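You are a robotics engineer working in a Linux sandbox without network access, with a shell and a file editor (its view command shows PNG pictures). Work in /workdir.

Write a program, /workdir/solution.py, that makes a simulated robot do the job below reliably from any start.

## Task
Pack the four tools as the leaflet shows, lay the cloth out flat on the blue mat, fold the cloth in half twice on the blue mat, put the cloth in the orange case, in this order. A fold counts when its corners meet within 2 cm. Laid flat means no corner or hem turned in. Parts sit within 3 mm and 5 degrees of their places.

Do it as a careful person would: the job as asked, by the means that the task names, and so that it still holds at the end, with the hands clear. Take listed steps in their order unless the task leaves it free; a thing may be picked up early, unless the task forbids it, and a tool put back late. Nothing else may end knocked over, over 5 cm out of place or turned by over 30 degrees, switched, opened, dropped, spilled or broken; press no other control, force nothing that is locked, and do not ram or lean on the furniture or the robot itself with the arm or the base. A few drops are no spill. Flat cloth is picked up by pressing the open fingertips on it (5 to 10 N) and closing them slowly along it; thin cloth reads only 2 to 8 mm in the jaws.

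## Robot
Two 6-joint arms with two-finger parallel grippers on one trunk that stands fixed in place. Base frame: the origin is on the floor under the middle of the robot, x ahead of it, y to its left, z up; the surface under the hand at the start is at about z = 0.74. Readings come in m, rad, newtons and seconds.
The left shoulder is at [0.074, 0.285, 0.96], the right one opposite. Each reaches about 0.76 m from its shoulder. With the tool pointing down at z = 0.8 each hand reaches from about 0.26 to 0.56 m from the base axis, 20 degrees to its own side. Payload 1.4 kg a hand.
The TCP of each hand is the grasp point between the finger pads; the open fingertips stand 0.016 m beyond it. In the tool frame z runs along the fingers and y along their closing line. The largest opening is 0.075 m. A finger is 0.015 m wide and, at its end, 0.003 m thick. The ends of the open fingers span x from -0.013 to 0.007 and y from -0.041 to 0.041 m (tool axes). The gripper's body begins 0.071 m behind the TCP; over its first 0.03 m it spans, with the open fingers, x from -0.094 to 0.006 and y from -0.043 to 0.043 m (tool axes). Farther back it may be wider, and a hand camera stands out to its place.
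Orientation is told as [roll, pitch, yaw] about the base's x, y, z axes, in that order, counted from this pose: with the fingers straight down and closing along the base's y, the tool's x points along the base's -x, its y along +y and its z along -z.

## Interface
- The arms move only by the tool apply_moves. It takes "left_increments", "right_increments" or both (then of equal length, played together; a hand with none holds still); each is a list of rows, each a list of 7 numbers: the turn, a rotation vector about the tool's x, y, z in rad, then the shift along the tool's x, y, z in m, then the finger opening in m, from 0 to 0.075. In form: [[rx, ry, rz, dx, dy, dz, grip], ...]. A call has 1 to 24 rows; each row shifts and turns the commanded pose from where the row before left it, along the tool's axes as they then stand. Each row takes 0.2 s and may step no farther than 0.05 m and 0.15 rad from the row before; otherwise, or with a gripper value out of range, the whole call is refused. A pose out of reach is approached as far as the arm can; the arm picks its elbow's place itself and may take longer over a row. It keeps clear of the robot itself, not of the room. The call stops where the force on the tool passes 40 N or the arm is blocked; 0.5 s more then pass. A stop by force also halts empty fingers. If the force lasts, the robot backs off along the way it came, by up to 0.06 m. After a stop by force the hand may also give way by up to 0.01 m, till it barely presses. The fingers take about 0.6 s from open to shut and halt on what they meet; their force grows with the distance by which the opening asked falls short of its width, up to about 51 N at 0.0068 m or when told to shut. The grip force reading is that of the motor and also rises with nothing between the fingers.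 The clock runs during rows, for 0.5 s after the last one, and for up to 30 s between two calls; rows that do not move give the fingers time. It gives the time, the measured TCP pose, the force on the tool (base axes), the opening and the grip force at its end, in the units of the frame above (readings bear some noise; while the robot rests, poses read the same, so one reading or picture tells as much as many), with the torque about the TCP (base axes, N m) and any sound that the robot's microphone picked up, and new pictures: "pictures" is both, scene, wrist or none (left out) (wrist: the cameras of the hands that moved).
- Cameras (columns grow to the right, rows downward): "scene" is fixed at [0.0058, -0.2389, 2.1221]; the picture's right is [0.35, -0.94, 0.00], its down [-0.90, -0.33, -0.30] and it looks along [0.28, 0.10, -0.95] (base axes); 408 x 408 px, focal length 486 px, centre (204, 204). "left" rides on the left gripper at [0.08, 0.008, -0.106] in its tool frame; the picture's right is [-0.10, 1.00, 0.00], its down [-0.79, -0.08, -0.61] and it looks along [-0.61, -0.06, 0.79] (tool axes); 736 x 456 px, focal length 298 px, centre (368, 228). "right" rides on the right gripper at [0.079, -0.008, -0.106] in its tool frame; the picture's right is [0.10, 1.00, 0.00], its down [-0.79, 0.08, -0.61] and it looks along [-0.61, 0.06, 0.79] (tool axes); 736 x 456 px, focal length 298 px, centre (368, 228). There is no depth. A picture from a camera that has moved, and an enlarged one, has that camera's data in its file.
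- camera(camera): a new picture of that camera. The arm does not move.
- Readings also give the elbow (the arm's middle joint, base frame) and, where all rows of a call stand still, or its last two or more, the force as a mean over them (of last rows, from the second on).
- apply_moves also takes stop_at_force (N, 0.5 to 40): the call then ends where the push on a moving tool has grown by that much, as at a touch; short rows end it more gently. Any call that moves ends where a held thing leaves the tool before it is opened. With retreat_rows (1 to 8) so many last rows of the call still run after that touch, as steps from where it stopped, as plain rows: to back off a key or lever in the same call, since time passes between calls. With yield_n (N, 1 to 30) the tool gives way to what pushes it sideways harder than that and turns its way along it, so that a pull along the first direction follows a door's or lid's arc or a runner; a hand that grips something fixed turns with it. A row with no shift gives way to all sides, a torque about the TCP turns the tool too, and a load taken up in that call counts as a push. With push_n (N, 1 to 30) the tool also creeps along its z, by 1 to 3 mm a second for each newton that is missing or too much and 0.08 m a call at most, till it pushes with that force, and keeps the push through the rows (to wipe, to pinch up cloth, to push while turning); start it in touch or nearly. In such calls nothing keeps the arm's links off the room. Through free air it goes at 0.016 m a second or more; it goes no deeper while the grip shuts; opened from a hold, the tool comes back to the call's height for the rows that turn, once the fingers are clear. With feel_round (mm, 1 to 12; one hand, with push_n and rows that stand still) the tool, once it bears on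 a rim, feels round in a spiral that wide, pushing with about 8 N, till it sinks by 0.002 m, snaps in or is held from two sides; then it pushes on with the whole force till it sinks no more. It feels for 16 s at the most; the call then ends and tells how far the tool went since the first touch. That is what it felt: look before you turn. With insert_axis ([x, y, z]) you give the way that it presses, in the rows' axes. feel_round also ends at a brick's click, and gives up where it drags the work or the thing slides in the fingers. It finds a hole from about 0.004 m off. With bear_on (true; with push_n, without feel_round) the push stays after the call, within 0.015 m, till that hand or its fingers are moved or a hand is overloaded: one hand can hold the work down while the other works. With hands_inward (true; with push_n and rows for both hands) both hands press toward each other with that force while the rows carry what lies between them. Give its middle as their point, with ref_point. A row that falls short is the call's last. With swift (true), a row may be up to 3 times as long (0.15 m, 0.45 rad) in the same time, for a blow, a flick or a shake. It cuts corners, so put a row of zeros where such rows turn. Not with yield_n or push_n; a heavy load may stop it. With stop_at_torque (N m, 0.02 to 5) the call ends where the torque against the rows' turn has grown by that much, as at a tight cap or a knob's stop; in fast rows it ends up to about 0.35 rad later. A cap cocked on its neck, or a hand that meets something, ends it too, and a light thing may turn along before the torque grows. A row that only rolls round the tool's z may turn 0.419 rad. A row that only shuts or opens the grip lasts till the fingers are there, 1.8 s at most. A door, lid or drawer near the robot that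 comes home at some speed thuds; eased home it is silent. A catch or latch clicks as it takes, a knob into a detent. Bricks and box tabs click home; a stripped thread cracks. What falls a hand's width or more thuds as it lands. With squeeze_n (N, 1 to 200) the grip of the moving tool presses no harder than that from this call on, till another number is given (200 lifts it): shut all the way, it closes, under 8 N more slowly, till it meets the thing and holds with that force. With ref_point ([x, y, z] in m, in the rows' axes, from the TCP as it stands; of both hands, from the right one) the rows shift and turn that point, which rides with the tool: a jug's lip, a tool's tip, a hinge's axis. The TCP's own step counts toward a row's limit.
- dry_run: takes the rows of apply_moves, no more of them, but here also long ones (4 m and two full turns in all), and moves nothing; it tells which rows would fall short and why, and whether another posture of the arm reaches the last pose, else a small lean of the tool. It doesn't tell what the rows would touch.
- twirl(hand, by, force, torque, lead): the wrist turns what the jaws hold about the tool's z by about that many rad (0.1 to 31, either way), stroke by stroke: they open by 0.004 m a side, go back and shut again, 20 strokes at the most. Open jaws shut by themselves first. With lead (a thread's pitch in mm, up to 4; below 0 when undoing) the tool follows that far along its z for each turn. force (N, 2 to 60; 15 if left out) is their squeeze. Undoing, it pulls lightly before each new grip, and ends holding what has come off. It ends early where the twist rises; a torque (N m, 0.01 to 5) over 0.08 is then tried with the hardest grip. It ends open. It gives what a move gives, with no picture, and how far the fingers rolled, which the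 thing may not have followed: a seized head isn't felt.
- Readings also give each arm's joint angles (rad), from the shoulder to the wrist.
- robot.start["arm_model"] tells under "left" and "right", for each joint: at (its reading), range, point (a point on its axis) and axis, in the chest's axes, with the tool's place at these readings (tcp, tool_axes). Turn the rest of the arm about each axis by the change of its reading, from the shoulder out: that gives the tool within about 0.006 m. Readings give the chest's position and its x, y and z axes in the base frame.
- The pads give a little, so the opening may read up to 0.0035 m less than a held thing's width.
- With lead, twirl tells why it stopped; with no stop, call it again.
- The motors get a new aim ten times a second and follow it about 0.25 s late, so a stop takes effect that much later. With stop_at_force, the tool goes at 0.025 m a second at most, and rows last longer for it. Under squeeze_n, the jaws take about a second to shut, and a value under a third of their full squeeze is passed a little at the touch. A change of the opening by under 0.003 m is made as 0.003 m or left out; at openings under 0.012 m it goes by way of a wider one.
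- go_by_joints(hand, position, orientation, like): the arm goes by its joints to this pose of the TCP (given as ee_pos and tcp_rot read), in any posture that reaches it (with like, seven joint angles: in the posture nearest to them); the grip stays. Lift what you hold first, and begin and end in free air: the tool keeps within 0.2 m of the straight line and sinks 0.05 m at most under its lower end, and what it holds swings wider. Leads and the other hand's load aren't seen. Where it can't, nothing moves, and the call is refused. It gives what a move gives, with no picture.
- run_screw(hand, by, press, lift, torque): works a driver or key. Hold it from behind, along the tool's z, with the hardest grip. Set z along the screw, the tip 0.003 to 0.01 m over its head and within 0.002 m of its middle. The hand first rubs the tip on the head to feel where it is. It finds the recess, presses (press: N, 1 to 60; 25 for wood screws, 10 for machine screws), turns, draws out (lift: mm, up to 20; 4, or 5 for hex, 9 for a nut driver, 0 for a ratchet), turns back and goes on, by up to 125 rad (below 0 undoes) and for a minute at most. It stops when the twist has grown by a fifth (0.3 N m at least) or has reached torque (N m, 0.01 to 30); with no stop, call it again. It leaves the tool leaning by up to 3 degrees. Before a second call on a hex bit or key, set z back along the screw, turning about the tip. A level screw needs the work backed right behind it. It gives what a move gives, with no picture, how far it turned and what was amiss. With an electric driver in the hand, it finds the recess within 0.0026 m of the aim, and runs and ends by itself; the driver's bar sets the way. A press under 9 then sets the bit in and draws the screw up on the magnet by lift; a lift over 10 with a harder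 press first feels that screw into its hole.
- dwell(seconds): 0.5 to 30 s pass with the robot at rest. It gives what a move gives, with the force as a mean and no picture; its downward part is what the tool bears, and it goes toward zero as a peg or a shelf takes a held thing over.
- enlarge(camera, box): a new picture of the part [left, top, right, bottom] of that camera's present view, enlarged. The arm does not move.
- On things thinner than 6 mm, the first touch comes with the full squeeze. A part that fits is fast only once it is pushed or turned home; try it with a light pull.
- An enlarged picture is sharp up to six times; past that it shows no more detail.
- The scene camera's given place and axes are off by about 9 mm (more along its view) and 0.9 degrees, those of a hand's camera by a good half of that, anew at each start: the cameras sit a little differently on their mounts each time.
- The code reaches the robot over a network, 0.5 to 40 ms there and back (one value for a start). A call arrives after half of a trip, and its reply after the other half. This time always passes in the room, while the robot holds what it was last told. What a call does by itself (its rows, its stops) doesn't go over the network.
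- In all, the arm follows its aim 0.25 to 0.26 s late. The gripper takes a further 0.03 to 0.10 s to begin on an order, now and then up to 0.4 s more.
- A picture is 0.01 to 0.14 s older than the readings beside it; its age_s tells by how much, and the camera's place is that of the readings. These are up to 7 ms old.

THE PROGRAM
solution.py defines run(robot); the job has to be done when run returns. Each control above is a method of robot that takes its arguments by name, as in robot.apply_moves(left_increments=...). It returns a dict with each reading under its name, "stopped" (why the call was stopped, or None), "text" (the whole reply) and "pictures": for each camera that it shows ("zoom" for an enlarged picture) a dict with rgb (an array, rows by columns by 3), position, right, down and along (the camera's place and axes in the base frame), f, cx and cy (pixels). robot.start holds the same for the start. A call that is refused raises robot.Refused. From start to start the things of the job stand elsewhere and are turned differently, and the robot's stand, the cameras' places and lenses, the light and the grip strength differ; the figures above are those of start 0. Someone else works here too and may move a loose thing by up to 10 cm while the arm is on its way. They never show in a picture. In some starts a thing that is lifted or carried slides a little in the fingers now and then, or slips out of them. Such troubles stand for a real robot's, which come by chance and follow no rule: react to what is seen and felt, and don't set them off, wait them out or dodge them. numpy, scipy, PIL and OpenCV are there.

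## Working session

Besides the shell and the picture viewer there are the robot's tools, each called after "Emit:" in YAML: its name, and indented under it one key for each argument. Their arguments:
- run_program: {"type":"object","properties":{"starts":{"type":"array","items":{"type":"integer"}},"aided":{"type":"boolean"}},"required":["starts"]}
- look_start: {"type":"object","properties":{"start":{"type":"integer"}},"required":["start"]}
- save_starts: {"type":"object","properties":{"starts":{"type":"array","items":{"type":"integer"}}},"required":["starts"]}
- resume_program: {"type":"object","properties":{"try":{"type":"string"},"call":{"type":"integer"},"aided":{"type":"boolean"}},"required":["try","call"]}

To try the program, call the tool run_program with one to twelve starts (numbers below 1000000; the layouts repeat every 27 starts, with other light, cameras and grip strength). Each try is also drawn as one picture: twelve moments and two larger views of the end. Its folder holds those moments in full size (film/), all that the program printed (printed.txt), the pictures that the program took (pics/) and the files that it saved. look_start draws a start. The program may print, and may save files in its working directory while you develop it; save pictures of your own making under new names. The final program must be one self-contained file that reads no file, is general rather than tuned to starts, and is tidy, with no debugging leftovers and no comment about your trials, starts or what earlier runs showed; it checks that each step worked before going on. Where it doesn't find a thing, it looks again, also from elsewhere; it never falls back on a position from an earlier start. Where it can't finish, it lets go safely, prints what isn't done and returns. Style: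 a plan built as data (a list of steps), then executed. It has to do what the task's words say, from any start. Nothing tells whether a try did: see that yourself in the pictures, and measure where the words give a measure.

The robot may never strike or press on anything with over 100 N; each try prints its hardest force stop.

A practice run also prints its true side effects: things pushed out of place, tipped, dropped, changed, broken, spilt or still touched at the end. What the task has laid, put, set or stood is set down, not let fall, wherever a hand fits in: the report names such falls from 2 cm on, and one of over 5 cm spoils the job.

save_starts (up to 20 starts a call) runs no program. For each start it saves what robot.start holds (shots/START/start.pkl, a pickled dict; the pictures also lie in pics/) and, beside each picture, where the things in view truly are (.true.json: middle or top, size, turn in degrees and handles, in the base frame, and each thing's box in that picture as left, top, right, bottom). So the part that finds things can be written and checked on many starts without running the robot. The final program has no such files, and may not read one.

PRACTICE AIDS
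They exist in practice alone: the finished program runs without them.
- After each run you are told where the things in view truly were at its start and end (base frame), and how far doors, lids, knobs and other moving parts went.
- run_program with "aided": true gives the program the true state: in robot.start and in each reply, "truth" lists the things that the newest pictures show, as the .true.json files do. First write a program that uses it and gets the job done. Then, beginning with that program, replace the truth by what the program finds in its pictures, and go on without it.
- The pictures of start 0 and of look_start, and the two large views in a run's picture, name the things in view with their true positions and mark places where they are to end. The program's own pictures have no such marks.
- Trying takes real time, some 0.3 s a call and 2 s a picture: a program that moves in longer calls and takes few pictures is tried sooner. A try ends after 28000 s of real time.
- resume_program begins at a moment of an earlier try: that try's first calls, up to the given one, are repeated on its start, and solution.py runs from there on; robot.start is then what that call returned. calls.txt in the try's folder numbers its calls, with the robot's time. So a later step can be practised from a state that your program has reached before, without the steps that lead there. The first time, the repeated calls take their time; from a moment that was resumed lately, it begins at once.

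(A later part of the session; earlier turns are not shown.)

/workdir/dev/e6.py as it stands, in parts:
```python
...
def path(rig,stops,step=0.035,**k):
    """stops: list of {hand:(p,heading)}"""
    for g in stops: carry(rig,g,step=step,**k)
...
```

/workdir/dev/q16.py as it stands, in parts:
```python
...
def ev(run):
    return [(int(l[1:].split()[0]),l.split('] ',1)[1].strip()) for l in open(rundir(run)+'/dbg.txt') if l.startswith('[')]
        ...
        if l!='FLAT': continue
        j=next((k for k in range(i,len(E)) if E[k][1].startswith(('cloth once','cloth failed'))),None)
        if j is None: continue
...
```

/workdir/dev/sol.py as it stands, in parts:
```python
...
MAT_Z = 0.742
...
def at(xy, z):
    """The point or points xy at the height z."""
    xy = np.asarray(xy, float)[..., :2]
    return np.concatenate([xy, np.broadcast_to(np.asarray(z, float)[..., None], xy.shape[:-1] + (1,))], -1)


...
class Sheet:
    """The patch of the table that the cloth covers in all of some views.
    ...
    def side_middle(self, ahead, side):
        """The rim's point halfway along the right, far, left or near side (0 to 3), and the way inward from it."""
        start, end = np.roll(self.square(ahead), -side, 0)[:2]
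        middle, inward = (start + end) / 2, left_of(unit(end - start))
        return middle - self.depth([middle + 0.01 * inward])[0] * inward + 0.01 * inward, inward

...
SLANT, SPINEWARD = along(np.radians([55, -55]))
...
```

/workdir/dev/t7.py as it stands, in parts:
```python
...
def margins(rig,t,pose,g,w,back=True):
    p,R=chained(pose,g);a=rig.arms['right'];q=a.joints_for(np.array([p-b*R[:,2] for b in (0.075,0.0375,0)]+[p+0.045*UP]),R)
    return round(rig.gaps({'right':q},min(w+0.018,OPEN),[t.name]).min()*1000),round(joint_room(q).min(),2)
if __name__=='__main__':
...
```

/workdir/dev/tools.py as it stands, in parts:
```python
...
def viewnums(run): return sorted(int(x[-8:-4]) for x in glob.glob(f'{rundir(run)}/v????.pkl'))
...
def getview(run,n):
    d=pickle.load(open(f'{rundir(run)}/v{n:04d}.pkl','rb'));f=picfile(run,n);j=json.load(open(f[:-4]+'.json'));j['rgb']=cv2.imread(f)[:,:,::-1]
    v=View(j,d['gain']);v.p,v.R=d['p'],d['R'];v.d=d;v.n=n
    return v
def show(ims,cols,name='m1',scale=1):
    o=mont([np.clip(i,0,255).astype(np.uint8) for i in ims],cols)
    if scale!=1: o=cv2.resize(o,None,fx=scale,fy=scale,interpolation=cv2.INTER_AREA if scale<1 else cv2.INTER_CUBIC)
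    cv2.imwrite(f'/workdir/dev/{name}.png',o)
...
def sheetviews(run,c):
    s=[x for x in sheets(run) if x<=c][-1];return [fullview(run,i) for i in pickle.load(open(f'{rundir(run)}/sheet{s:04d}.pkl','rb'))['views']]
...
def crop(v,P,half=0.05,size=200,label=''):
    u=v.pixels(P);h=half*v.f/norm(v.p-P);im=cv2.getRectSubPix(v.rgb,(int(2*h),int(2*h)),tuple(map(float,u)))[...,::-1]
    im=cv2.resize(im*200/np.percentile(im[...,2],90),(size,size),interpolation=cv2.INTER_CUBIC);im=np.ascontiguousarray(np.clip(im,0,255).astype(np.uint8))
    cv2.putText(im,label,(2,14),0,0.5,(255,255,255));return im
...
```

View /workdir/dev/m1.png

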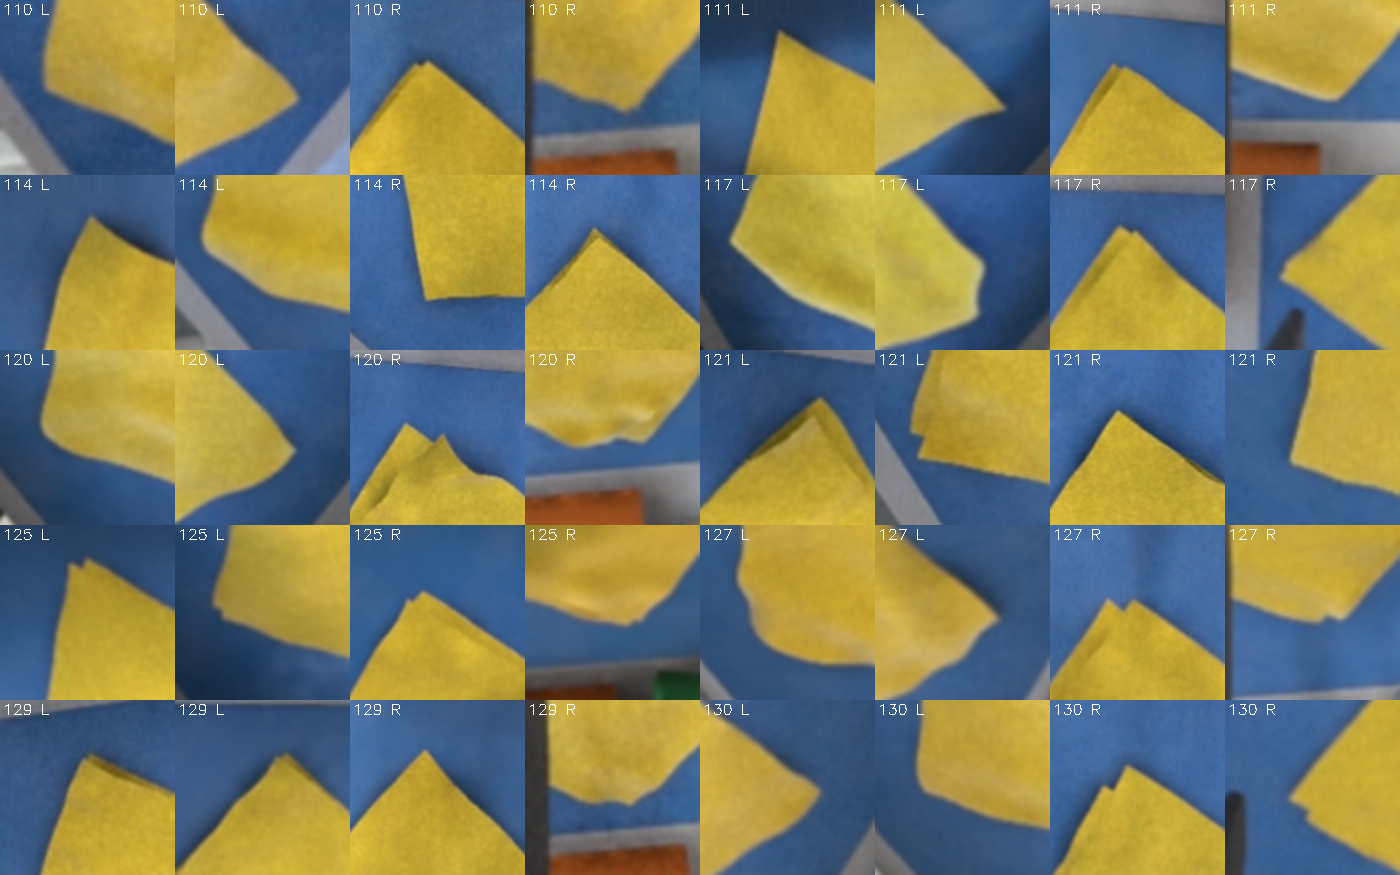

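```bash
cd /workdir/dev && cat > /tmp/a.py <<'E'
import sys;sys.path.insert(0,'/workdir/dev')
from q16 import *
ims=[]
for r in ('048_s110','048_s111','048_s120','048_s127','048_s130','048_s117'):
    E=ev(r);a=[n for n,l in E if l.startswith('cloth once')][0];b=[n for n,l in E if n>a and l.startswith(('cloth pinched','cloth failed'))][0]
    S=Sheet(sheetviews(r,a+1));P=at(S.side_middle(SLANT,3)[0]+0.012*SLANT,MAT_Z)
    ns=[n for n in viewnums(r) if a<n<=b and getview(r,n).d['hand']=='right'][:8]
    row=[crop(getview(r,n),P,0.05,175,f'{r[-3:]}@{n}') for n in ns];ims+=(row+[row[0]*0]*8)[:8]
    print(r,' | '.join(f'{n} '+l.replace("'right': ",'').replace('.0,',',')[:42] for n,l in E if a<n<=b and l.startswith(('pushed','touch','shut','beneath','!!')))[:620])
show(ims,8,'m1')
E
python /tmp/a.py
```

```text
048_s110 181 pushed [-4. -3.  0.] 0.0188 | 184 touch {[-2.8, 1.6]} | 186 touch {[-1.4, -0.6]} | 188 shut {(0.0082, [-1, 1, -1.0])} | 190 beneath 0.26 0.0019 | 192 touch {'left': [-0.3, 2.6]} | 193 touch {'left': [-0.5, -0.1]} | 195 shut {'left': (0.0055, [-2, 2, -1.0])}
048_s111 131 pushed [-1. -3.  0.] 0.0177 | 134 touch {[-6.1, -4.8]} | 136 touch {[1.1, 1.9]} | 138 shut {(0.0059, [-2, -1, -3.0])} | 140 beneath 0.49 0.0022 | 142 touch {'left': [-2.3, -4.0]} | 143 touch {'left': [-1.7, -3.3]} | 145 shut {'left': (0.0048, [-1, -1, -1.0])}
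048_s120 149 pushed [ 1. -6.  0.] 0.0163 | 152 touch {[-8.3, -12.8]} | 154 touch {[1.7, -1.4]} | 156 shut {(0.0019, [-2, 2, -1.0])} | 158 beneath 1.0 0.0019 | 164 pushed [-1. -5.  0.] 0.0126 | 167 touch {[-2.7, -1.8]} | 169 touch {[0.1, 0.8]} | 171 shut {(0.0081, [-1, -1, -1.0])} | 173 beneath 1.0 0.0022 | 179 pushed [-0. -7.  0.] 0.0117 | 182 touch {[0.4, 0.3]} | 184 shut {(0.0063, [-1, 0, -1.0])} | 186 beneath 0.8 0.0022 | 188 touch {'left': [-1.2, -2.5]} | 189 touch {'left': [-1.4, -2.2]} | 191 shut {'left': (0.0081, [-2, 0, -1.0])}
048_s127 270 pushed [-3. -5.  0.] 0.0169 | 273 touch {[-11.1, -11.1]} | 275 touch {[2.7, 1.4]} | 277 touch {[1.2, 0.7]} | 279 shut {(0.007, [-1, 1, 1.0])} | 281 beneath 1.0 0.0018 | 287 pushed [-3. -5.  0.] 0.01 | 290 touch {[-3.2, 0.1]} | 292 touch {[-1.9, -0.8]} | 294 shut {(0.0066, [-12, 6, 1.0])} | 296 beneath 0.81 0.0014 | 298 touch {'left': [-1.7, -2.0]} | 299 touch {'left': [-1.3, 1.6]} | 301 shut {'left': (0, [1, 2, 1.0])}
048_s130 204 pushed [-3. -2.  0.] 0.0179 | 207 touch {[-13.1, -11.2]} | 209 touch {[4.9, 1.0]} | 211 touch {[-2.9, -2.6]} | 213 shut {(0.0069, [-1, 0, -1.0])} | 215 beneath 1.0 0.0018 | 221 pushed [-4. -4.  0.] 0.0117 | 224 touch {[-4.2, -1.4]} | 226 touch {[0.3, 0.7]} | 228 shut {(0.0018, [-3, 1, -1.0])} | 230 beneath 1.0 0.0018 | 236 pushed [-3. -3.  0.] 0.0108 | 239 touch {[-0.4, 4.4]} | 241 touch {[-1, 0.1]} | 243 shut {(0.0102, [-2, 0, -1.0])} | 245 beneath 0.82 0.0093 | 247 touch {'left': [-2.1, 3.1]} | 248 touch {'left': [-0.5, 1.4]} | 250 shut {'left': (0.0096, [-4, 3, -1.0])}
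048_s117 198 pushed [-1. -4.  0.] 0.0181 | 201 touch {[-2.6, 0.2]} | 203 touch {[-0.4, -1.8]} | 205 shut {(0.0031, [9, -5, -0.0])} | 206 !! STOP stopped in row 6 (right hand): the | 209 beneath 0.42 0.0003 | 212 pushed [-1. -5.  0.] 0.0125 | 214 !! STOP stopped in row 5 (right hand): the | 215 touch {[-13.5, -15.7]} | 217 touch {[0.7, -2.2]} | 219 touch {[0.7, -2.3]} | 221 shut {(0.0027, [0, 0, -0.0])} | 223 beneath 0.77 0.002 | 225 touch {'left': [0.6, 3.5]} | 226 touch {'left': [0.5, -0.3]} | 228 shut {'left': (0.0065, [2, 0, -1.0])}
```

```bash
cd /workdir/dev; wc -l src/*.py; ls runs 2>/dev/null | tail -3; ls /workdir/runs | tail -5
```

```text
    80 src/05_dbg.py
   190 src/10_geometry.py
    85 src/15_shapes.py
   237 src/20_vision.py
   129 src/30_arm.py
   329 src/40_rig.py
   194 src/50_things.py
   124 src/52_bench.py
   258 src/55_packing.py
   146 src/60_sheet.py
   489 src/70_cloth.py
   179 src/75_fold.py
    41 src/80_plan.py
  2481 total
048_start125
048_start127
048_start129
048_start130
048_start133
```

```bash
cd /workdir/dev; cat src/70_cloth.py
```

```text
# ------------------------------------------------------- handling the cloth

HEM = 0.008
WIDE, FIRM = 0.044, 18.0
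PINCH_TRIES = ((0.040, 16.0), (WIDE, FIRM), (0.052, FIRM))
# Places (x, y to the hand's side, z) and headings from which the hands watch a mat whose middle is at x = 0.41.
WATCHES = ((0.285, 0.115, 1.0, 0.0), (0.50, 0.14, 0.92, -1.5))


class Pinch:
    """A place to take the cloth, closing along a line give or take play.

    From a side, the outer finger stands just inside spot and does all the closing; else spot is their middle.
    The fingers may stand up to leeway from there so as to be wholly on the cloth.
    """

    def __init__(self, hand, spot, closing, wide_side=(0, 0), from_side=False, play=0.5, leeway=0.012, tilt=0.0):
        self.hand, self.spot, self.closing, self.wide_side = hand, spot, closing, np.asarray(wide_side)
        self.from_side, self.play, self.leeway, self.tilt = from_side, play, leeway, tilt

    def middle(self, width):
        return self.spot + self.from_side * self.closing * (width / 2 + HEM)

    def pose(self, middle, heading, tilt):
        R = aim(heading, tilt)
        return at(np.broadcast_to(middle, R.shape[:-2] + (2,)), MAT_Z + TOE * np.abs(np.sin(tilt))) - TIP * R[..., 2], R

    def draw(self, R, width):
        """The hand's shift while it closes, which leaves the inner finger and the cloth under it at rest."""
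        return self.from_side * np.sign(R[..., :2, 1] @ self.closing)[..., None] * R[..., 1] * width / 2

    def awkwardness(self, heading, tilt):
        turn = wrap(heading - bearing(left_of(self.closing)), np.pi)
        return (0.4 * (turn / self.play) ** 2 + (tilt - self.tilt) ** 2
                + 0.5 * (norm(self.wide_side) - along(heading) @ self.wide_side))


def plan_pinches(rig, sheet, pinches, width=PINCH_TRIES[0][0], stroke=(0.0, 0.0), force=10.0):
    """Poses by hand for one pinch or for two at once; None if there is no room for them."""
    middles = [pinch.middle(width) for pinch in pinches]

    def poses(angles):
        return {pinch.hand: pinch.pose(middles[k], *parts(angles[..., k, :])) for k, pinch in enumerate(pinches)}

    def lack(angles):
        postures, commands = {}, {}
        for pinch, (p, R) in zip(pinches, poses(angles).values()):
            arm = rig.arms[pinch.hand]
            q = arm.joints_for(np.array([p + 0.035 * UP, p, p + pinch.draw(R, width) + at(stroke, 0.0)]), R)
            postures[pinch.hand], commands[pinch.hand] = q, np.concatenate([q[:1], arm.strained(q[1:], -force * UP)])
        return rig.lack(postures, width, gap=0.014, slack=0.05, commands=commands).max(0)

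    def cost(angles):
        return 6 * lack(angles) ** 2 + sum(pinch.awkwardness(*parts(angles[..., k, :])) for k, pinch in enumerate(pinches))

    choices = [[(bearing(pinch.closing) + side * np.pi / 2, tilt) for side in (-1, 1) for tilt in (-0.45, -0.2, 0, 0.2, 0.45)]
               for pinch in pinches]
    best = minimise(cost, list(itertools.product(*choices)), [[pinch.play, 0.2] for pinch in pinches], count=60)
    middles = [middle + sheet.footing(pose, width, pinch.leeway)
               for middle, pinch, pose in zip(middles, pinches, poses(best).values())]
    if lack(best) > 0.6:
        best = minimise(cost, [best], 0.08, rounds=3, count=60)
    DBG.log("plan", np.round(np.degrees(best)).tolist(), round(lack(best), 2), round(cost(best), 2))  #dbg
    return poses(best) if lack(best) < 0.8 and cost(best) < 7 else None


def press_down(rig, poses, newtons, exactly=False, gauge=None):
    """From just above, set the fingertips down at poses and press; exactly, by trial touches that show how far they miss.

    A gauge may tell how far a hand misses, given how far the readings say that it does.
    """
    def pressing(force):
        return {hand: (*rig.arms[hand].pressing(p - misses[hand], R, force), None) for hand, (p, R) in poses.items()}

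    def descent():
        return [{hand: (p - misses[hand] + height * UP, R, None) for hand, (p, R) in poses.items()}
                for height in (0.014, 0.004)] + [pressing(3.0)]

    misses, stops = dict.fromkeys(poses, np.zeros(3)), None
    for _ in range(exactly * (3 if gauge else 2)):
        rig.trace(descent(), step=0.02, rest=1)
        errors = {hand: at((gauge or np.array)((rig.arms[hand].pose[0] - p)[:2]), 0.0) for hand, (p, R) in poses.items()}
        DBG.log("touch", {h: np.round(e[:2] * 1000, 1).tolist() for h, e in errors.items()})  #dbg
        if max(map(norm, errors.values())) < 0.0023:
            stops = []
            break
        misses = {hand: misses[hand] + 0.9 * np.clip(errors[hand], -0.012, 0.012) for hand in poses}
    rig.trace((descent() if stops is None else stops) + [pressing(newtons)], step=0.02, rest=1)
    DBG.log("pressed", newtons, {h: np.round((rig.arms[h].pose[0] - poses[h][0]) * 1000).tolist() for h in poses})  #dbg


def close_on_cloth(rig, poses, draws, width, force):
    """Shut the pressing fingers; if the robot stops, press again before going on."""
    def pressing(shares, grip):
        return {hand: (*rig.arms[hand].pressing(p + shares[hand] * draws[hand], R, force, 100 * draws[hand]), grip)
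                for hand, (p, R) in poses.items()}

    poses = {hand: (at(rig.arms[hand].pose[0], p[2]), R) for hand, (p, R) in poses.items()}
    for _ in range(3):
        rows = 1 + int(max(rig.arms[hand].grip for hand in poses) / 0.0065) * any(draw.any() for draw in draws.values())
        if rig.trace([pressing(dict.fromkeys(poses, 1.0), 0.0)], rows=rows, rest=2):
            break
        rig.trace([pressing({hand: 1 - rig.arms[hand].grip / width for hand in poses}, None)], rows=2)
    DBG.log("shut", {h: (rig.arms[h].opening, np.round((rig.arms[h].pose[0] - poses[h][0] - draws[h]) * 1000).tolist()) for h in poses})  #dbg


def take_cloth(rig, sheet, pinches, tries=PINCH_TRIES, exactly=False):
    """Pinch the cloth and lift it a little."""
    for width, force in tries:
        poses = plan_pinches(rig, sheet, pinches, width, force=force)
        if poses is None:
            break
        rig.travel({hand: (p + 0.035 * UP, R, width) for hand, (p, R) in poses.items()}, rest=1)
        sheet = sheet.trimmed([rig.look(hand, learn=False) for hand in poses], 0.94 if exactly else 0.5)
        for pinch in pinches:
            p, R = poses[pinch.hand]
            poses[pinch.hand] = p + at(sheet.footing((p, R), width, pinch.leeway), 0.0), R
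        press_down(rig, poses, force, exactly)
        close_on_cloth(rig, poses, {pinch.hand: pinch.draw(poses[pinch.hand][1], width) for pinch in pinches}, width, force)
        rig.shift(poses, 0.025 * UP, step=0.02, rest=1)
        DBG.log("PINCH", width, {h: (rig.arms[h].opening, np.round(np.degrees(attitude(R)[:2])).tolist(), np.round(p[:2], 3).tolist()) for h, (p, R) in poses.items()})  #dbg
        pinches = [pinch for pinch in pinches if not rig.arms[pinch.hand].holding]
        if not pinches:
            return
    raise Trouble("the cloth could not be pinched")


def carry_cloth(rig, stops, **options):
    """Take the cloth through stops of {hand: (fingertips, heading)}."""
    rig.carry([{hand: (tip, (heading, 0, 0)) for hand, (tip, heading) in stop.items()} for stop in stops], **options)
    if not all(rig.arms[hand].holding for hand in stops[0]):
        raise Trouble("the cloth slipped out of the fingers")


def lay_out(rig, depth, end, way, across, slack=None, floor=0.024):
    """Let the cloth hang to a depth between the hands, and draw it out along way till their middle is at end.

    The left hand ends to the across side. Unless a slack is given, the cloth is pulled till it is taut.
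    """
    def hands_line():
        return (rig.arms["left"].tip - rig.arms["right"].tip)[:2]

    def stop(point, span, share=1.0):
        half = at(along(bearing(line) + share * turn) * span / 2, 0.0)
        return {hand: (point + SIDE[hand] * half, headings[hand] + share * turn) for hand in SIDE}

    middle, line = (rig.arms["left"].tip + rig.arms["right"].tip) / 2, hands_line()
    turn = wrap(bearing(across) - bearing(line))
    headings = {hand: attitude(arm.pose[1])[0] for hand, arm in rig.arms.items()}
    span = norm(line) - (slack or 0.0)
    start = end - way * (depth + 0.06)
    start[0] = np.clip(start[0], 0.235 + abs(across[0]) * span / 2, rig.mat[0] + 0.21 - abs(across[0]) * span / 2)
    top = MAT_Z + depth + 0.045
    carry_cloth(rig, [stop(at(middle[:2] + (start - middle[:2]) * u ** 2, middle[2] + (top - middle[2]) * np.sin(u * np.pi / 2)),
                           span, min(1.0, 1.3 * u)) for u in np.linspace(0.15, 1, 6)], rest=2)
    for _ in range(4 * (slack is None)):
        span = norm(hands_line()) + 0.055
        carry_cloth(rig, [stop(at(start, top), span)], step=0.012, rest=1)
        DBG.log("stretch", round(span, 3), round(norm(hands_line()), 3))  #dbg
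        if span - norm(hands_line()) > 0.024 or span > 1.4 * CLOTH:
            span = norm(hands_line()) + 0.016
            break
    DBG.cloth("hung")  #dbg
    carry_cloth(rig, [stop(at(start + share * (end - start), MAT_Z + z), span) for share, z in (
        (0.0, depth + 0.02), (0.3, 0.72 * depth), (0.6, 0.36 * depth + floor / 3), (0.87, floor + 0.006), (1.0, floor))],
        step=0.028)
    DBG.cloth("laid")  #dbg
    return norm(hands_line())


def topple_ridge(rig, hands, outward, **options):
    """Open so that the inner finger stays and then brushes the pinched ridge over."""
    rig.shift(hands, at(0.02 * outward, 0.0), grip=0.04, rows=4, rest=1, **options)
    rig.shift(hands, at(0.025 * outward, 0.006), at(0.03 * outward, 0.06), step=0.018, **options)
    DBG.cloth("released")  #dbg


def press_hem_flat(rig, sheet, outward, width=0.046, force=6.0):
    """Set the pinched corners down, press them, and open while drawing them outward."""
    stroke = (width / 2 + 0.012) * outward
    starts = {hand: arm.tip[:2] - 0.012 * outward for hand, arm in rig.arms.items()}
    poses = plan_pinches(rig, sheet, [Pinch(hand, start + stroke, outward, -8 * rig.arms[hand].pose[1][:2, 0], play=0.6, leeway=0.0)
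                                      for hand, start in starts.items()], width)
    if poses is None:
        return topple_ridge(rig, SIDE, outward)
    rig.trace([{hand: (*rig.arms[hand].pressing(p - at(stroke, 0.0), R, force), 0.0) for hand, (p, R) in poses.items()}],
              step=0.012, rest=1)
    rig.trace([{hand: (*rig.arms[hand].pressing(p, R, force, 2.0 * outward), width) for hand, (p, R) in poses.items()}],
              rows=8, rest=2)
    rig.shift(SIDE, 0.06 * UP, step=0.025)
    DBG.cloth("released")  #dbg


def unpinch(rig, width=0.044):
    """Set pinched ridges down and spread them again."""
    poses = {hand: arm.pressing(arm.pose[0] + (MAT_Z + 0.004 - arm.tip[2]) * UP, arm.pose[1], 5.0)
             for hand, arm in rig.arms.items() if arm.holding}
    if poses:
        rig.trace([{hand: (*pose, None) for hand, pose in poses.items()}], step=0.015)
        rig.trace([{hand: (*pose, width) for hand, pose in poses.items()}], rows=5, rest=1)
        rig.shift(poses, 0.05 * UP)


def lift_hands(rig, hands):
    for hand in hands:
        if rig.arms[hand].tip[2] < MAT_Z + 0.05:
            rig.shift([hand], (MAT_Z + 0.085 - rig.arms[hand].tip[2]) * UP)


def put_cloth_down(rig):
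    """Lower whatever the hands still hold of the cloth onto the mat, and let go."""
    rig.recover()
    holding = {hand: arm for hand, arm in rig.arms.items() if arm.holding}
    lift_hands(rig, [hand for hand in SIDE if hand not in holding])
    if any(arm.tip[2] > MAT_Z + 0.05 for arm in holding.values()):
        for hand in SIDE.keys() - holding:
            rig.park(hand)
        middle = np.mean([arm.tip[:2] for arm in holding.values()], 0)
        shift = site_on_mat(rig, np.maximum(middle, [0.36, -1.0]), 0.1) - middle
        rig.carry([{hand: (arm.tip + share * at(shift, MAT_Z + 0.02 - arm.tip[2]), (attitude(arm.pose[1])[0], 0, 0))
                    for hand, arm in holding.items()} for share in (0.25, 0.5, 0.75, 1.0)])
    unpinch(rig)


def patch_of_table(middle, half_x, half_y):
    spots = at(middle, MAT_Z) + box(np.linspace(-half_x, half_x, 5), np.linspace(-half_y, half_y, 5), (0,))
    return spots[spots[:, 0] > 0.19]


def complete_sheet(rig, views, hands):
    """The cloth's outline, with more views of whatever part of it is hidden."""
    sheet = Sheet(views)
    for _ in range(2):
        if len(sheet.hidden) < 12:
            break
        spots = at(sheet.hidden[::len(sheet.hidden) // 12], MAT_Z)
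        hand = min(hands, key=lambda h: norm(spots.mean(0) - shoulder(h)))
        sheet = Sheet(sheet.views + [rig.survey(hand, spots, (0.25, 0.45), upright=2)])
    return sheet


def watch_mat(rig):
    """The cloth's outline as both hands see it from above the mat's near side and from above its far corners."""
    views = []
    for x, aside, z, heading in sorted(WATCHES, key=lambda watch: abs(watch[0] - rig.arms["left"].tip[0])):
        x += (rig.mat[0] - 0.41) * 3 * (x - 0.285)
        wishes = {hand: ([x, 0.8 * rig.mat[1] + side * aside, z], (side * heading, 0, 0)) for hand, side in SIDE.items()}
        poses, _ = rig.posed(wishes, {hand: (None, aim(*angles)) for hand, (_, angles) in wishes.items()}, OPEN, gap=0.03)
        rig.travel({hand: (*pose, None) for hand, pose in poses.items()}, rest=1)
        views += [rig.look(hand) for hand in SIDE]
    try:
        return complete_sheet(rig, views, SIDE)
    except Trouble:
        return find_cloth(rig)


def watch_patch(rig, hand, patch):
    """The cloth's outline on a patch of the table, from two sides."""
    view = rig.survey(hand, patch, (0.25, 0.45), upright=2)
    return Sheet([view, rig.survey(hand, patch, (0.25, 0.45), upright=2, away_from=[view.p])])


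def find_cloth(rig):
    """Look for the cloth beside the mat and on it."""
    rig.park("right")
    for shift in ([0.0, 0.33], [0.0, 0.05], [0.1, 0.45], [-0.05, 0.55]):
        view = rig.survey("left", patch_of_table(rig.mat[:2] + shift, 0.15, 0.17), (0.3, 0.5), upright=2)
        try:
            rough = Sheet([view])
        except Trouble:
            continue
        spots = at(rough.rim[::len(rough.rim) // 20], MAT_Z)
        return complete_sheet(rig, [view, rig.survey("left", spots, (0.3, 0.5), upright=2, away_from=[view.p])], ["left"])
    raise Trouble("the cloth is nowhere to be seen")


# -------------------------------------------------------- spreading the cloth

def site_on_mat(rig, wanted, half):
    """The place nearest to a wanted one at which a thing of some half size lies on the mat."""
    play = np.maximum(MAT_HALF - half - 0.022, 0)
    return np.clip(wanted, rig.mat[:2] - play, rig.mat[:2] + play)


def cloth_site(rig):
    return site_on_mat(rig, [0.40, max(0.0, 0.02 + rig.mat[1] / 2)], CLOTH / 2)


def hem_pinch(hand, corner, other_end, inward, doubled):
    """A pinch at one end of an edge whose ridge runs along that edge; farther in, it takes only the top layer."""
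    deep = 0.022 * (doubled and corner.angle > 1.15)
    way = unit(other_end - corner.point)
    return Pinch(hand, corner.point + (0.014 + deep) * way + deep * inward, inward, 0.3 * way, from_side=True, leeway=0.024)


def lay_by_hem(rig, sheet, way):
    """Lay the cloth, held at both ends of an edge, a little beyond its site. Gives the side that trailed."""
    hem, site = 0.048, cloth_site(rig)
    site[0] = np.clip(site[0] + 0.04 * way[0], 0.36, 0.44)
    lay_out(rig, CLOTH - hem, site + way * (CLOTH / 2 - hem - 0.012), way, left_of(AHEAD))
    press_hem_flat(rig, sheet, way)
    return -way


def open_crumple(rig, sheet, tried):
    """Find an edge of a crumpled cloth and lay it out by that edge. Gives the side that trailed.

    Drawn out by a tip, the cloth ends in a corner; spread between tip and corner, a third corner trails.
    """
    rig.park("right")
    tips = sorted(sheet.corners(), key=lambda c: min(c.flaw, 0.9 + 0.5 * c.angle) - 8 * norm(c.point - sheet.middle)
                  + sum(norm(c.point - spot) < 0.03 for spot in tried))
    pinches = (Pinch("left", tip.point + 0.02 * tip.inward, left_of(tip.inward), -0.3 * tip.inward, play=1.0) for tip in tips)
    pinch = next((pinch for pinch in pinches if plan_pinches(rig, sheet, [pinch])), None)
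    if pinch is None:
        raise Trouble("no tip of the cloth is in reach")
    tried.append(pinch.spot)
    take_cloth(rig, sheet, [pinch], ((0.040, 10.0),) + PINCH_TRIES[1:])
    left, y = rig.arms["left"], max(rig.mat[1] - 0.17, -0.13)
    heading = attitude(left.pose[1])[0]
    carry_cloth(rig, [{"left": stop} for stop in (
        (at(left.tip, 0.86), heading), ((0.18 + left.tip[0] / 2, left.tip[1], 1.02), heading / 2),
        ((0.36, (left.tip[1] + y) / 2, 1.13), 0.0), ((0.33, y + 0.04, 1.16), -0.3), ((0.32, y, 1.15), -0.4))], rest=2)
    carry_cloth(rig, [{"left": stop} for stop in (
        ((0.34, y + 0.07, 1.09), -0.2), ((0.38, y + 0.19, 0.99), 0.3), ((0.42, y + 0.3, 0.87), 0.8), ((0.45, y + 0.39, 0.77), 1.2))])
    DBG.cloth("drawn")  #dbg

    sheet = watch_patch(rig, "right", patch_of_table([0.35, y + 0.1], 0.09, 0.11))
    tail = Corner(sheet, int(norm(sheet.rim - left.tip[:2]).argmax()))
    side = int(tail.lengths[1] > tail.lengths[0])
    edge = tail.stretches[side]
    spot = edge[min(len(edge) - 8, 25)] if len(edge) > 20 else tail.point
    inward = unit(unit(left.tip[:2] - spot) + (1 - 2 * side) * left_of(unit(edge[-1] - edge[0])))
    take_cloth(rig, sheet, [Pinch("right", spot + 0.02 * inward, left_of(inward), play=1.2, leeway=0.016)])
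    y = max(rig.mat[1] + 0.03, 0.02)
    span = lay_out(rig, 0.22, np.array([0.30, y]), -AHEAD, left_of(AHEAD))
    topple_ridge(rig, ["right"], -AHEAD)

    sheet = watch_patch(rig, "right", patch_of_table([0.46, y], 0.09, 0.13))
    corners = [c for c in sheet.corners() if norm(c.point - left.tip[:2]) > 0.15] or sheet.corners()
    apex = max(corners, key=lambda c: c.point[0] - 0.015 * min(c.flaw, 2) + 0.2 * min(norm(c.point - left.tip[:2]), CLOTH))
    DBG.log("apex", round(span, 3), np.round(apex.point, 3), round(apex.flaw, 1))  #dbg
    inward = left_of(unit(left.tip[:2] - apex.point))
    take_cloth(rig, sheet, [hem_pinch("right", apex, left.tip[:2], inward, span > 1.12 * CLOTH)])
    return lay_by_hem(rig, sheet, AHEAD)


def likely_edges(sheet, trailing):
    """Pairs of corners, with the cloth on their left, likeliest to be the ends of an edge first; not the one just held."""
    hindmost = (sheet.rim @ trailing).max()
    edges = []
    for first, second in itertools.permutations(sheet.corners(), 2):
        ends = np.array([first.point, second.point])
        length, inward = norm(ends[1] - ends[0]), left_of(unit(ends[1] - ends[0]))
        beyond = ((ends[0] - sheet.rim) @ inward).max()
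        doubt = (2 * abs(length - CLOTH) + 1.2 * beyond + 0.02 * (min(first.flaw, 2.5) + min(second.flaw, 2.5))
                 + 0.1 * (hindmost - ends @ trailing).sum() + 0.015 * abs(inward[1]) * (sheet.area > 0.8))
        if length > 0.19 and doubt < 0.3 and inward @ trailing < 0.7:
            edges.append((doubt, first, second))
    return [edge[1:] for edge in sorted(edges, key=lambda edge: edge[0])]


def lay_by_edge(rig, sheet, trailing, doubled):
    """Lift the cloth by both ends of an edge and lay it on its site. Gives the side that trailed, or None."""
    for ends in likely_edges(sheet, trailing)[:4]:
        inward = left_of(unit(ends[1].point - ends[0].point))
        shares = [(("right", "left"), AHEAD), (("left", "right"), -AHEAD)][::1 if inward[0] < 0 else -1]
        for hands, way in shares[:1 if abs(inward[0]) > 0.6 else 2]:
            pinches = [hem_pinch(hands[k], ends[k], ends[1 - k].point, inward, doubled) for k in (0, 1)]
            if plan_pinches(rig, sheet, pinches, force=FIRM):
                DBG.log("edge", np.round([c.point for c in ends], 3).tolist(), doubled, way[0])  #dbg
                take_cloth(rig, sheet, pinches)
                return lay_by_hem(rig, sheet, way)
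    return None


def slide_cloth(rig, sheet, stroke, width=0.07, force=4.5):
    """Press on the edge that faces a way and draw the cloth along, which unrolls what is turned under behind.

    Tells whether the hands had room for it.
    """
    way = unit(stroke)
    right, left = sheet.quad(way)[1:3]
    shares = ({hand: 0.5 + 0.28 * side * np.sign(way[0]) for hand, side in SIDE.items()} if abs(way[0]) > 0.7
              else {"left" if way[1] > 0 else "right": 0.5})
    poses = plan_pinches(rig, sheet, [Pinch(hand, right + share * (left - right) - 0.016 * way, unit(left - right), play=0.4, leeway=0.03)
                                      for hand, share in shares.items()], width, stroke + 0.02 * way, force)
    DBG.log("slide", np.round(stroke, 3), poses is not None)  #dbg
    if poses is None:
        return False
    rig.travel({hand: (p + 0.035 * UP, R, width) for hand, (p, R) in poses.items()})
    press_down(rig, poses, force)
    rig.trace([{hand: (*rig.arms[hand].pressing(p + at(stroke, 0.0), R, force, 0.9 * force * way), None)
                for hand, (p, R) in poses.items()}], step=0.012, rest=1)
    DBG.log("stroke", round(norm(stroke), 3), [round((rig.arms[h].pose[0] - p)[:2] @ way, 3) for h, (p, R) in poses.items()])  #dbg
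    rig.shift(poses, 0.04 * UP, step=0.025)
    DBG.cloth("stroked")  #dbg
    return True


def room_on_mat(rig, sheet, way):
    """How far the cloth can slide along one of the base's axes before it leaves the mat or comes under the trunk."""
    border = place((0, 0, -rig.mat[2]), sheet.rim - rig.mat[:2]) @ way
    room = np.abs(way) @ MAT_HALF - 0.003 - border.max()
    return min(room, sheet.rim[:, 0].min() - 0.195) if way[0] < 0 else room


def unevenness(sheet):
    """How far the outline is from a whole square; up to one, the cloth lies flat."""
    lengths, dents, bulges = sheet.sides()
    return max((1 - sheet.area) / 0.035, (CLOTH - lengths.min()) / 0.014, dents.max() / 0.009, bulges.max() / 0.013)


def lies_square(sheet):
    """Whether the cloth lies open and along the mat's sides, but for a hem or a corner."""
    lengths, frame = sheet.sides()[0], sheet.frame()
    return (sheet.area > 0.8 and lengths.min() > CLOTH - 0.075 and lengths.max() < CLOTH + 0.03
            and abs(bearing(frame[1] - frame[0])) < 0.3)


def centring_stroke(rig, sheet):
    """The slide that brings a flat cloth onto its site, or None if it lies well there."""
    offset = cloth_site(rig) - sheet.middle
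    for way in (AHEAD, -AHEAD, left_of(AHEAD), -left_of(AHEAD)):
        if room_on_mat(rig, sheet, -way) < 0 or offset @ way > 0.045:
            return np.clip(offset @ way + 0.005, 0.025, 0.06) * way
    return None


def smoothing_stroke(rig, sheet, trailing):
    """The slide that unrolls most: away from the hem that was held, or from a side's hem if the cloth is too narrow."""
    square, (_, dents, bulges) = sheet.square(), sheet.sides()
    short, narrow = CLOTH - norm(np.roll(square, -1, 0) - square).reshape(2, 2).mean(0)
    way = trailing
    if narrow > max(short, 0.012):
        way = left_of(AHEAD) * (1 if dents[0] + bulges[0] > dents[2] + bulges[2] else -1)
    way = way if room_on_mat(rig, sheet, way) > 0.018 else -way
    DBG.log("smooth", round(short, 3), round(narrow, 3), way)  #dbg
    return min(room_on_mat(rig, sheet, way) + 0.004, 0.055) * way


class Spreading:
    """What has been done to the cloth since it was last a crumple."""

    def __init__(self, rig):
        self.rig, self.tips, self.areas = rig, [], []
        self.trailing, self.just_laid, self.slides = -AHEAD, False, 0

    def slide(self, sheet, stroke):
        self.just_laid, self.slides = False, self.slides + 1
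        if stroke[0]:
            self.trailing = unit(stroke)
        return slide_cloth(self.rig, sheet, stroke)

    def lay(self, sheet):
        """Lay the cloth by an edge; where that has led nowhere, start afresh from a tip."""
        areas, hint = self.areas + [sheet.area], self.trailing * self.just_laid
        self.areas, self.just_laid, self.slides, trailing = areas, False, 0, None
        stuck = len(areas) > 3 and sheet.area < min(0.6, max(areas[:-3]) + 0.05)
        if (np.abs(sheet.middle - self.rig.mat[:2]) < MAT_HALF).all() and not stuck:
            trailing = lay_by_edge(self.rig, sheet, hint, len(areas) > 1 and sheet.area < min(0.62, areas[-2] + 0.04))
        if trailing is None:
            self.areas, trailing = [], open_crumple(self.rig, sheet, self.tips)
        self.trailing, self.just_laid = trailing, True


def spread_cloth(rig):
    """Lay the cloth out and smooth it, again and again if need be, till its outline is a whole square on the mat."""
    spreading, look = Spreading(rig), find_cloth if rig.sheet is None else watch_mat
    for turn in range(30):
        try:
            rig.sheet = sheet = look(rig)
            look, stroke = watch_mat, None
            DBG.checkpoint(sheet_views=[v.n for v in sheet.views], spreading={k: v for k, v in vars(spreading).items() if k != "rig"})  #dbg
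            if lies_square(sheet) and unevenness(sheet) < 1 + max(turn - 12, 0) / 25:
                stroke = centring_stroke(rig, sheet)
                if stroke is None:
                    DBG.log("FLAT"); DBG.cloth("flat")  #dbg
                    return
            elif lies_square(sheet) and spreading.slides < 4:
                stroke = smoothing_stroke(rig, sheet, spreading.trailing)
            if stroke is None or spreading.slides > 6 or not spreading.slide(sheet, stroke):
                spreading.lay(sheet)
        except Trouble as trouble:
            DBG.log("TROUBLE", trouble, where(trouble))  #dbg
            put_cloth_down(rig)
    raise Trouble("the cloth does not lie flat")
```

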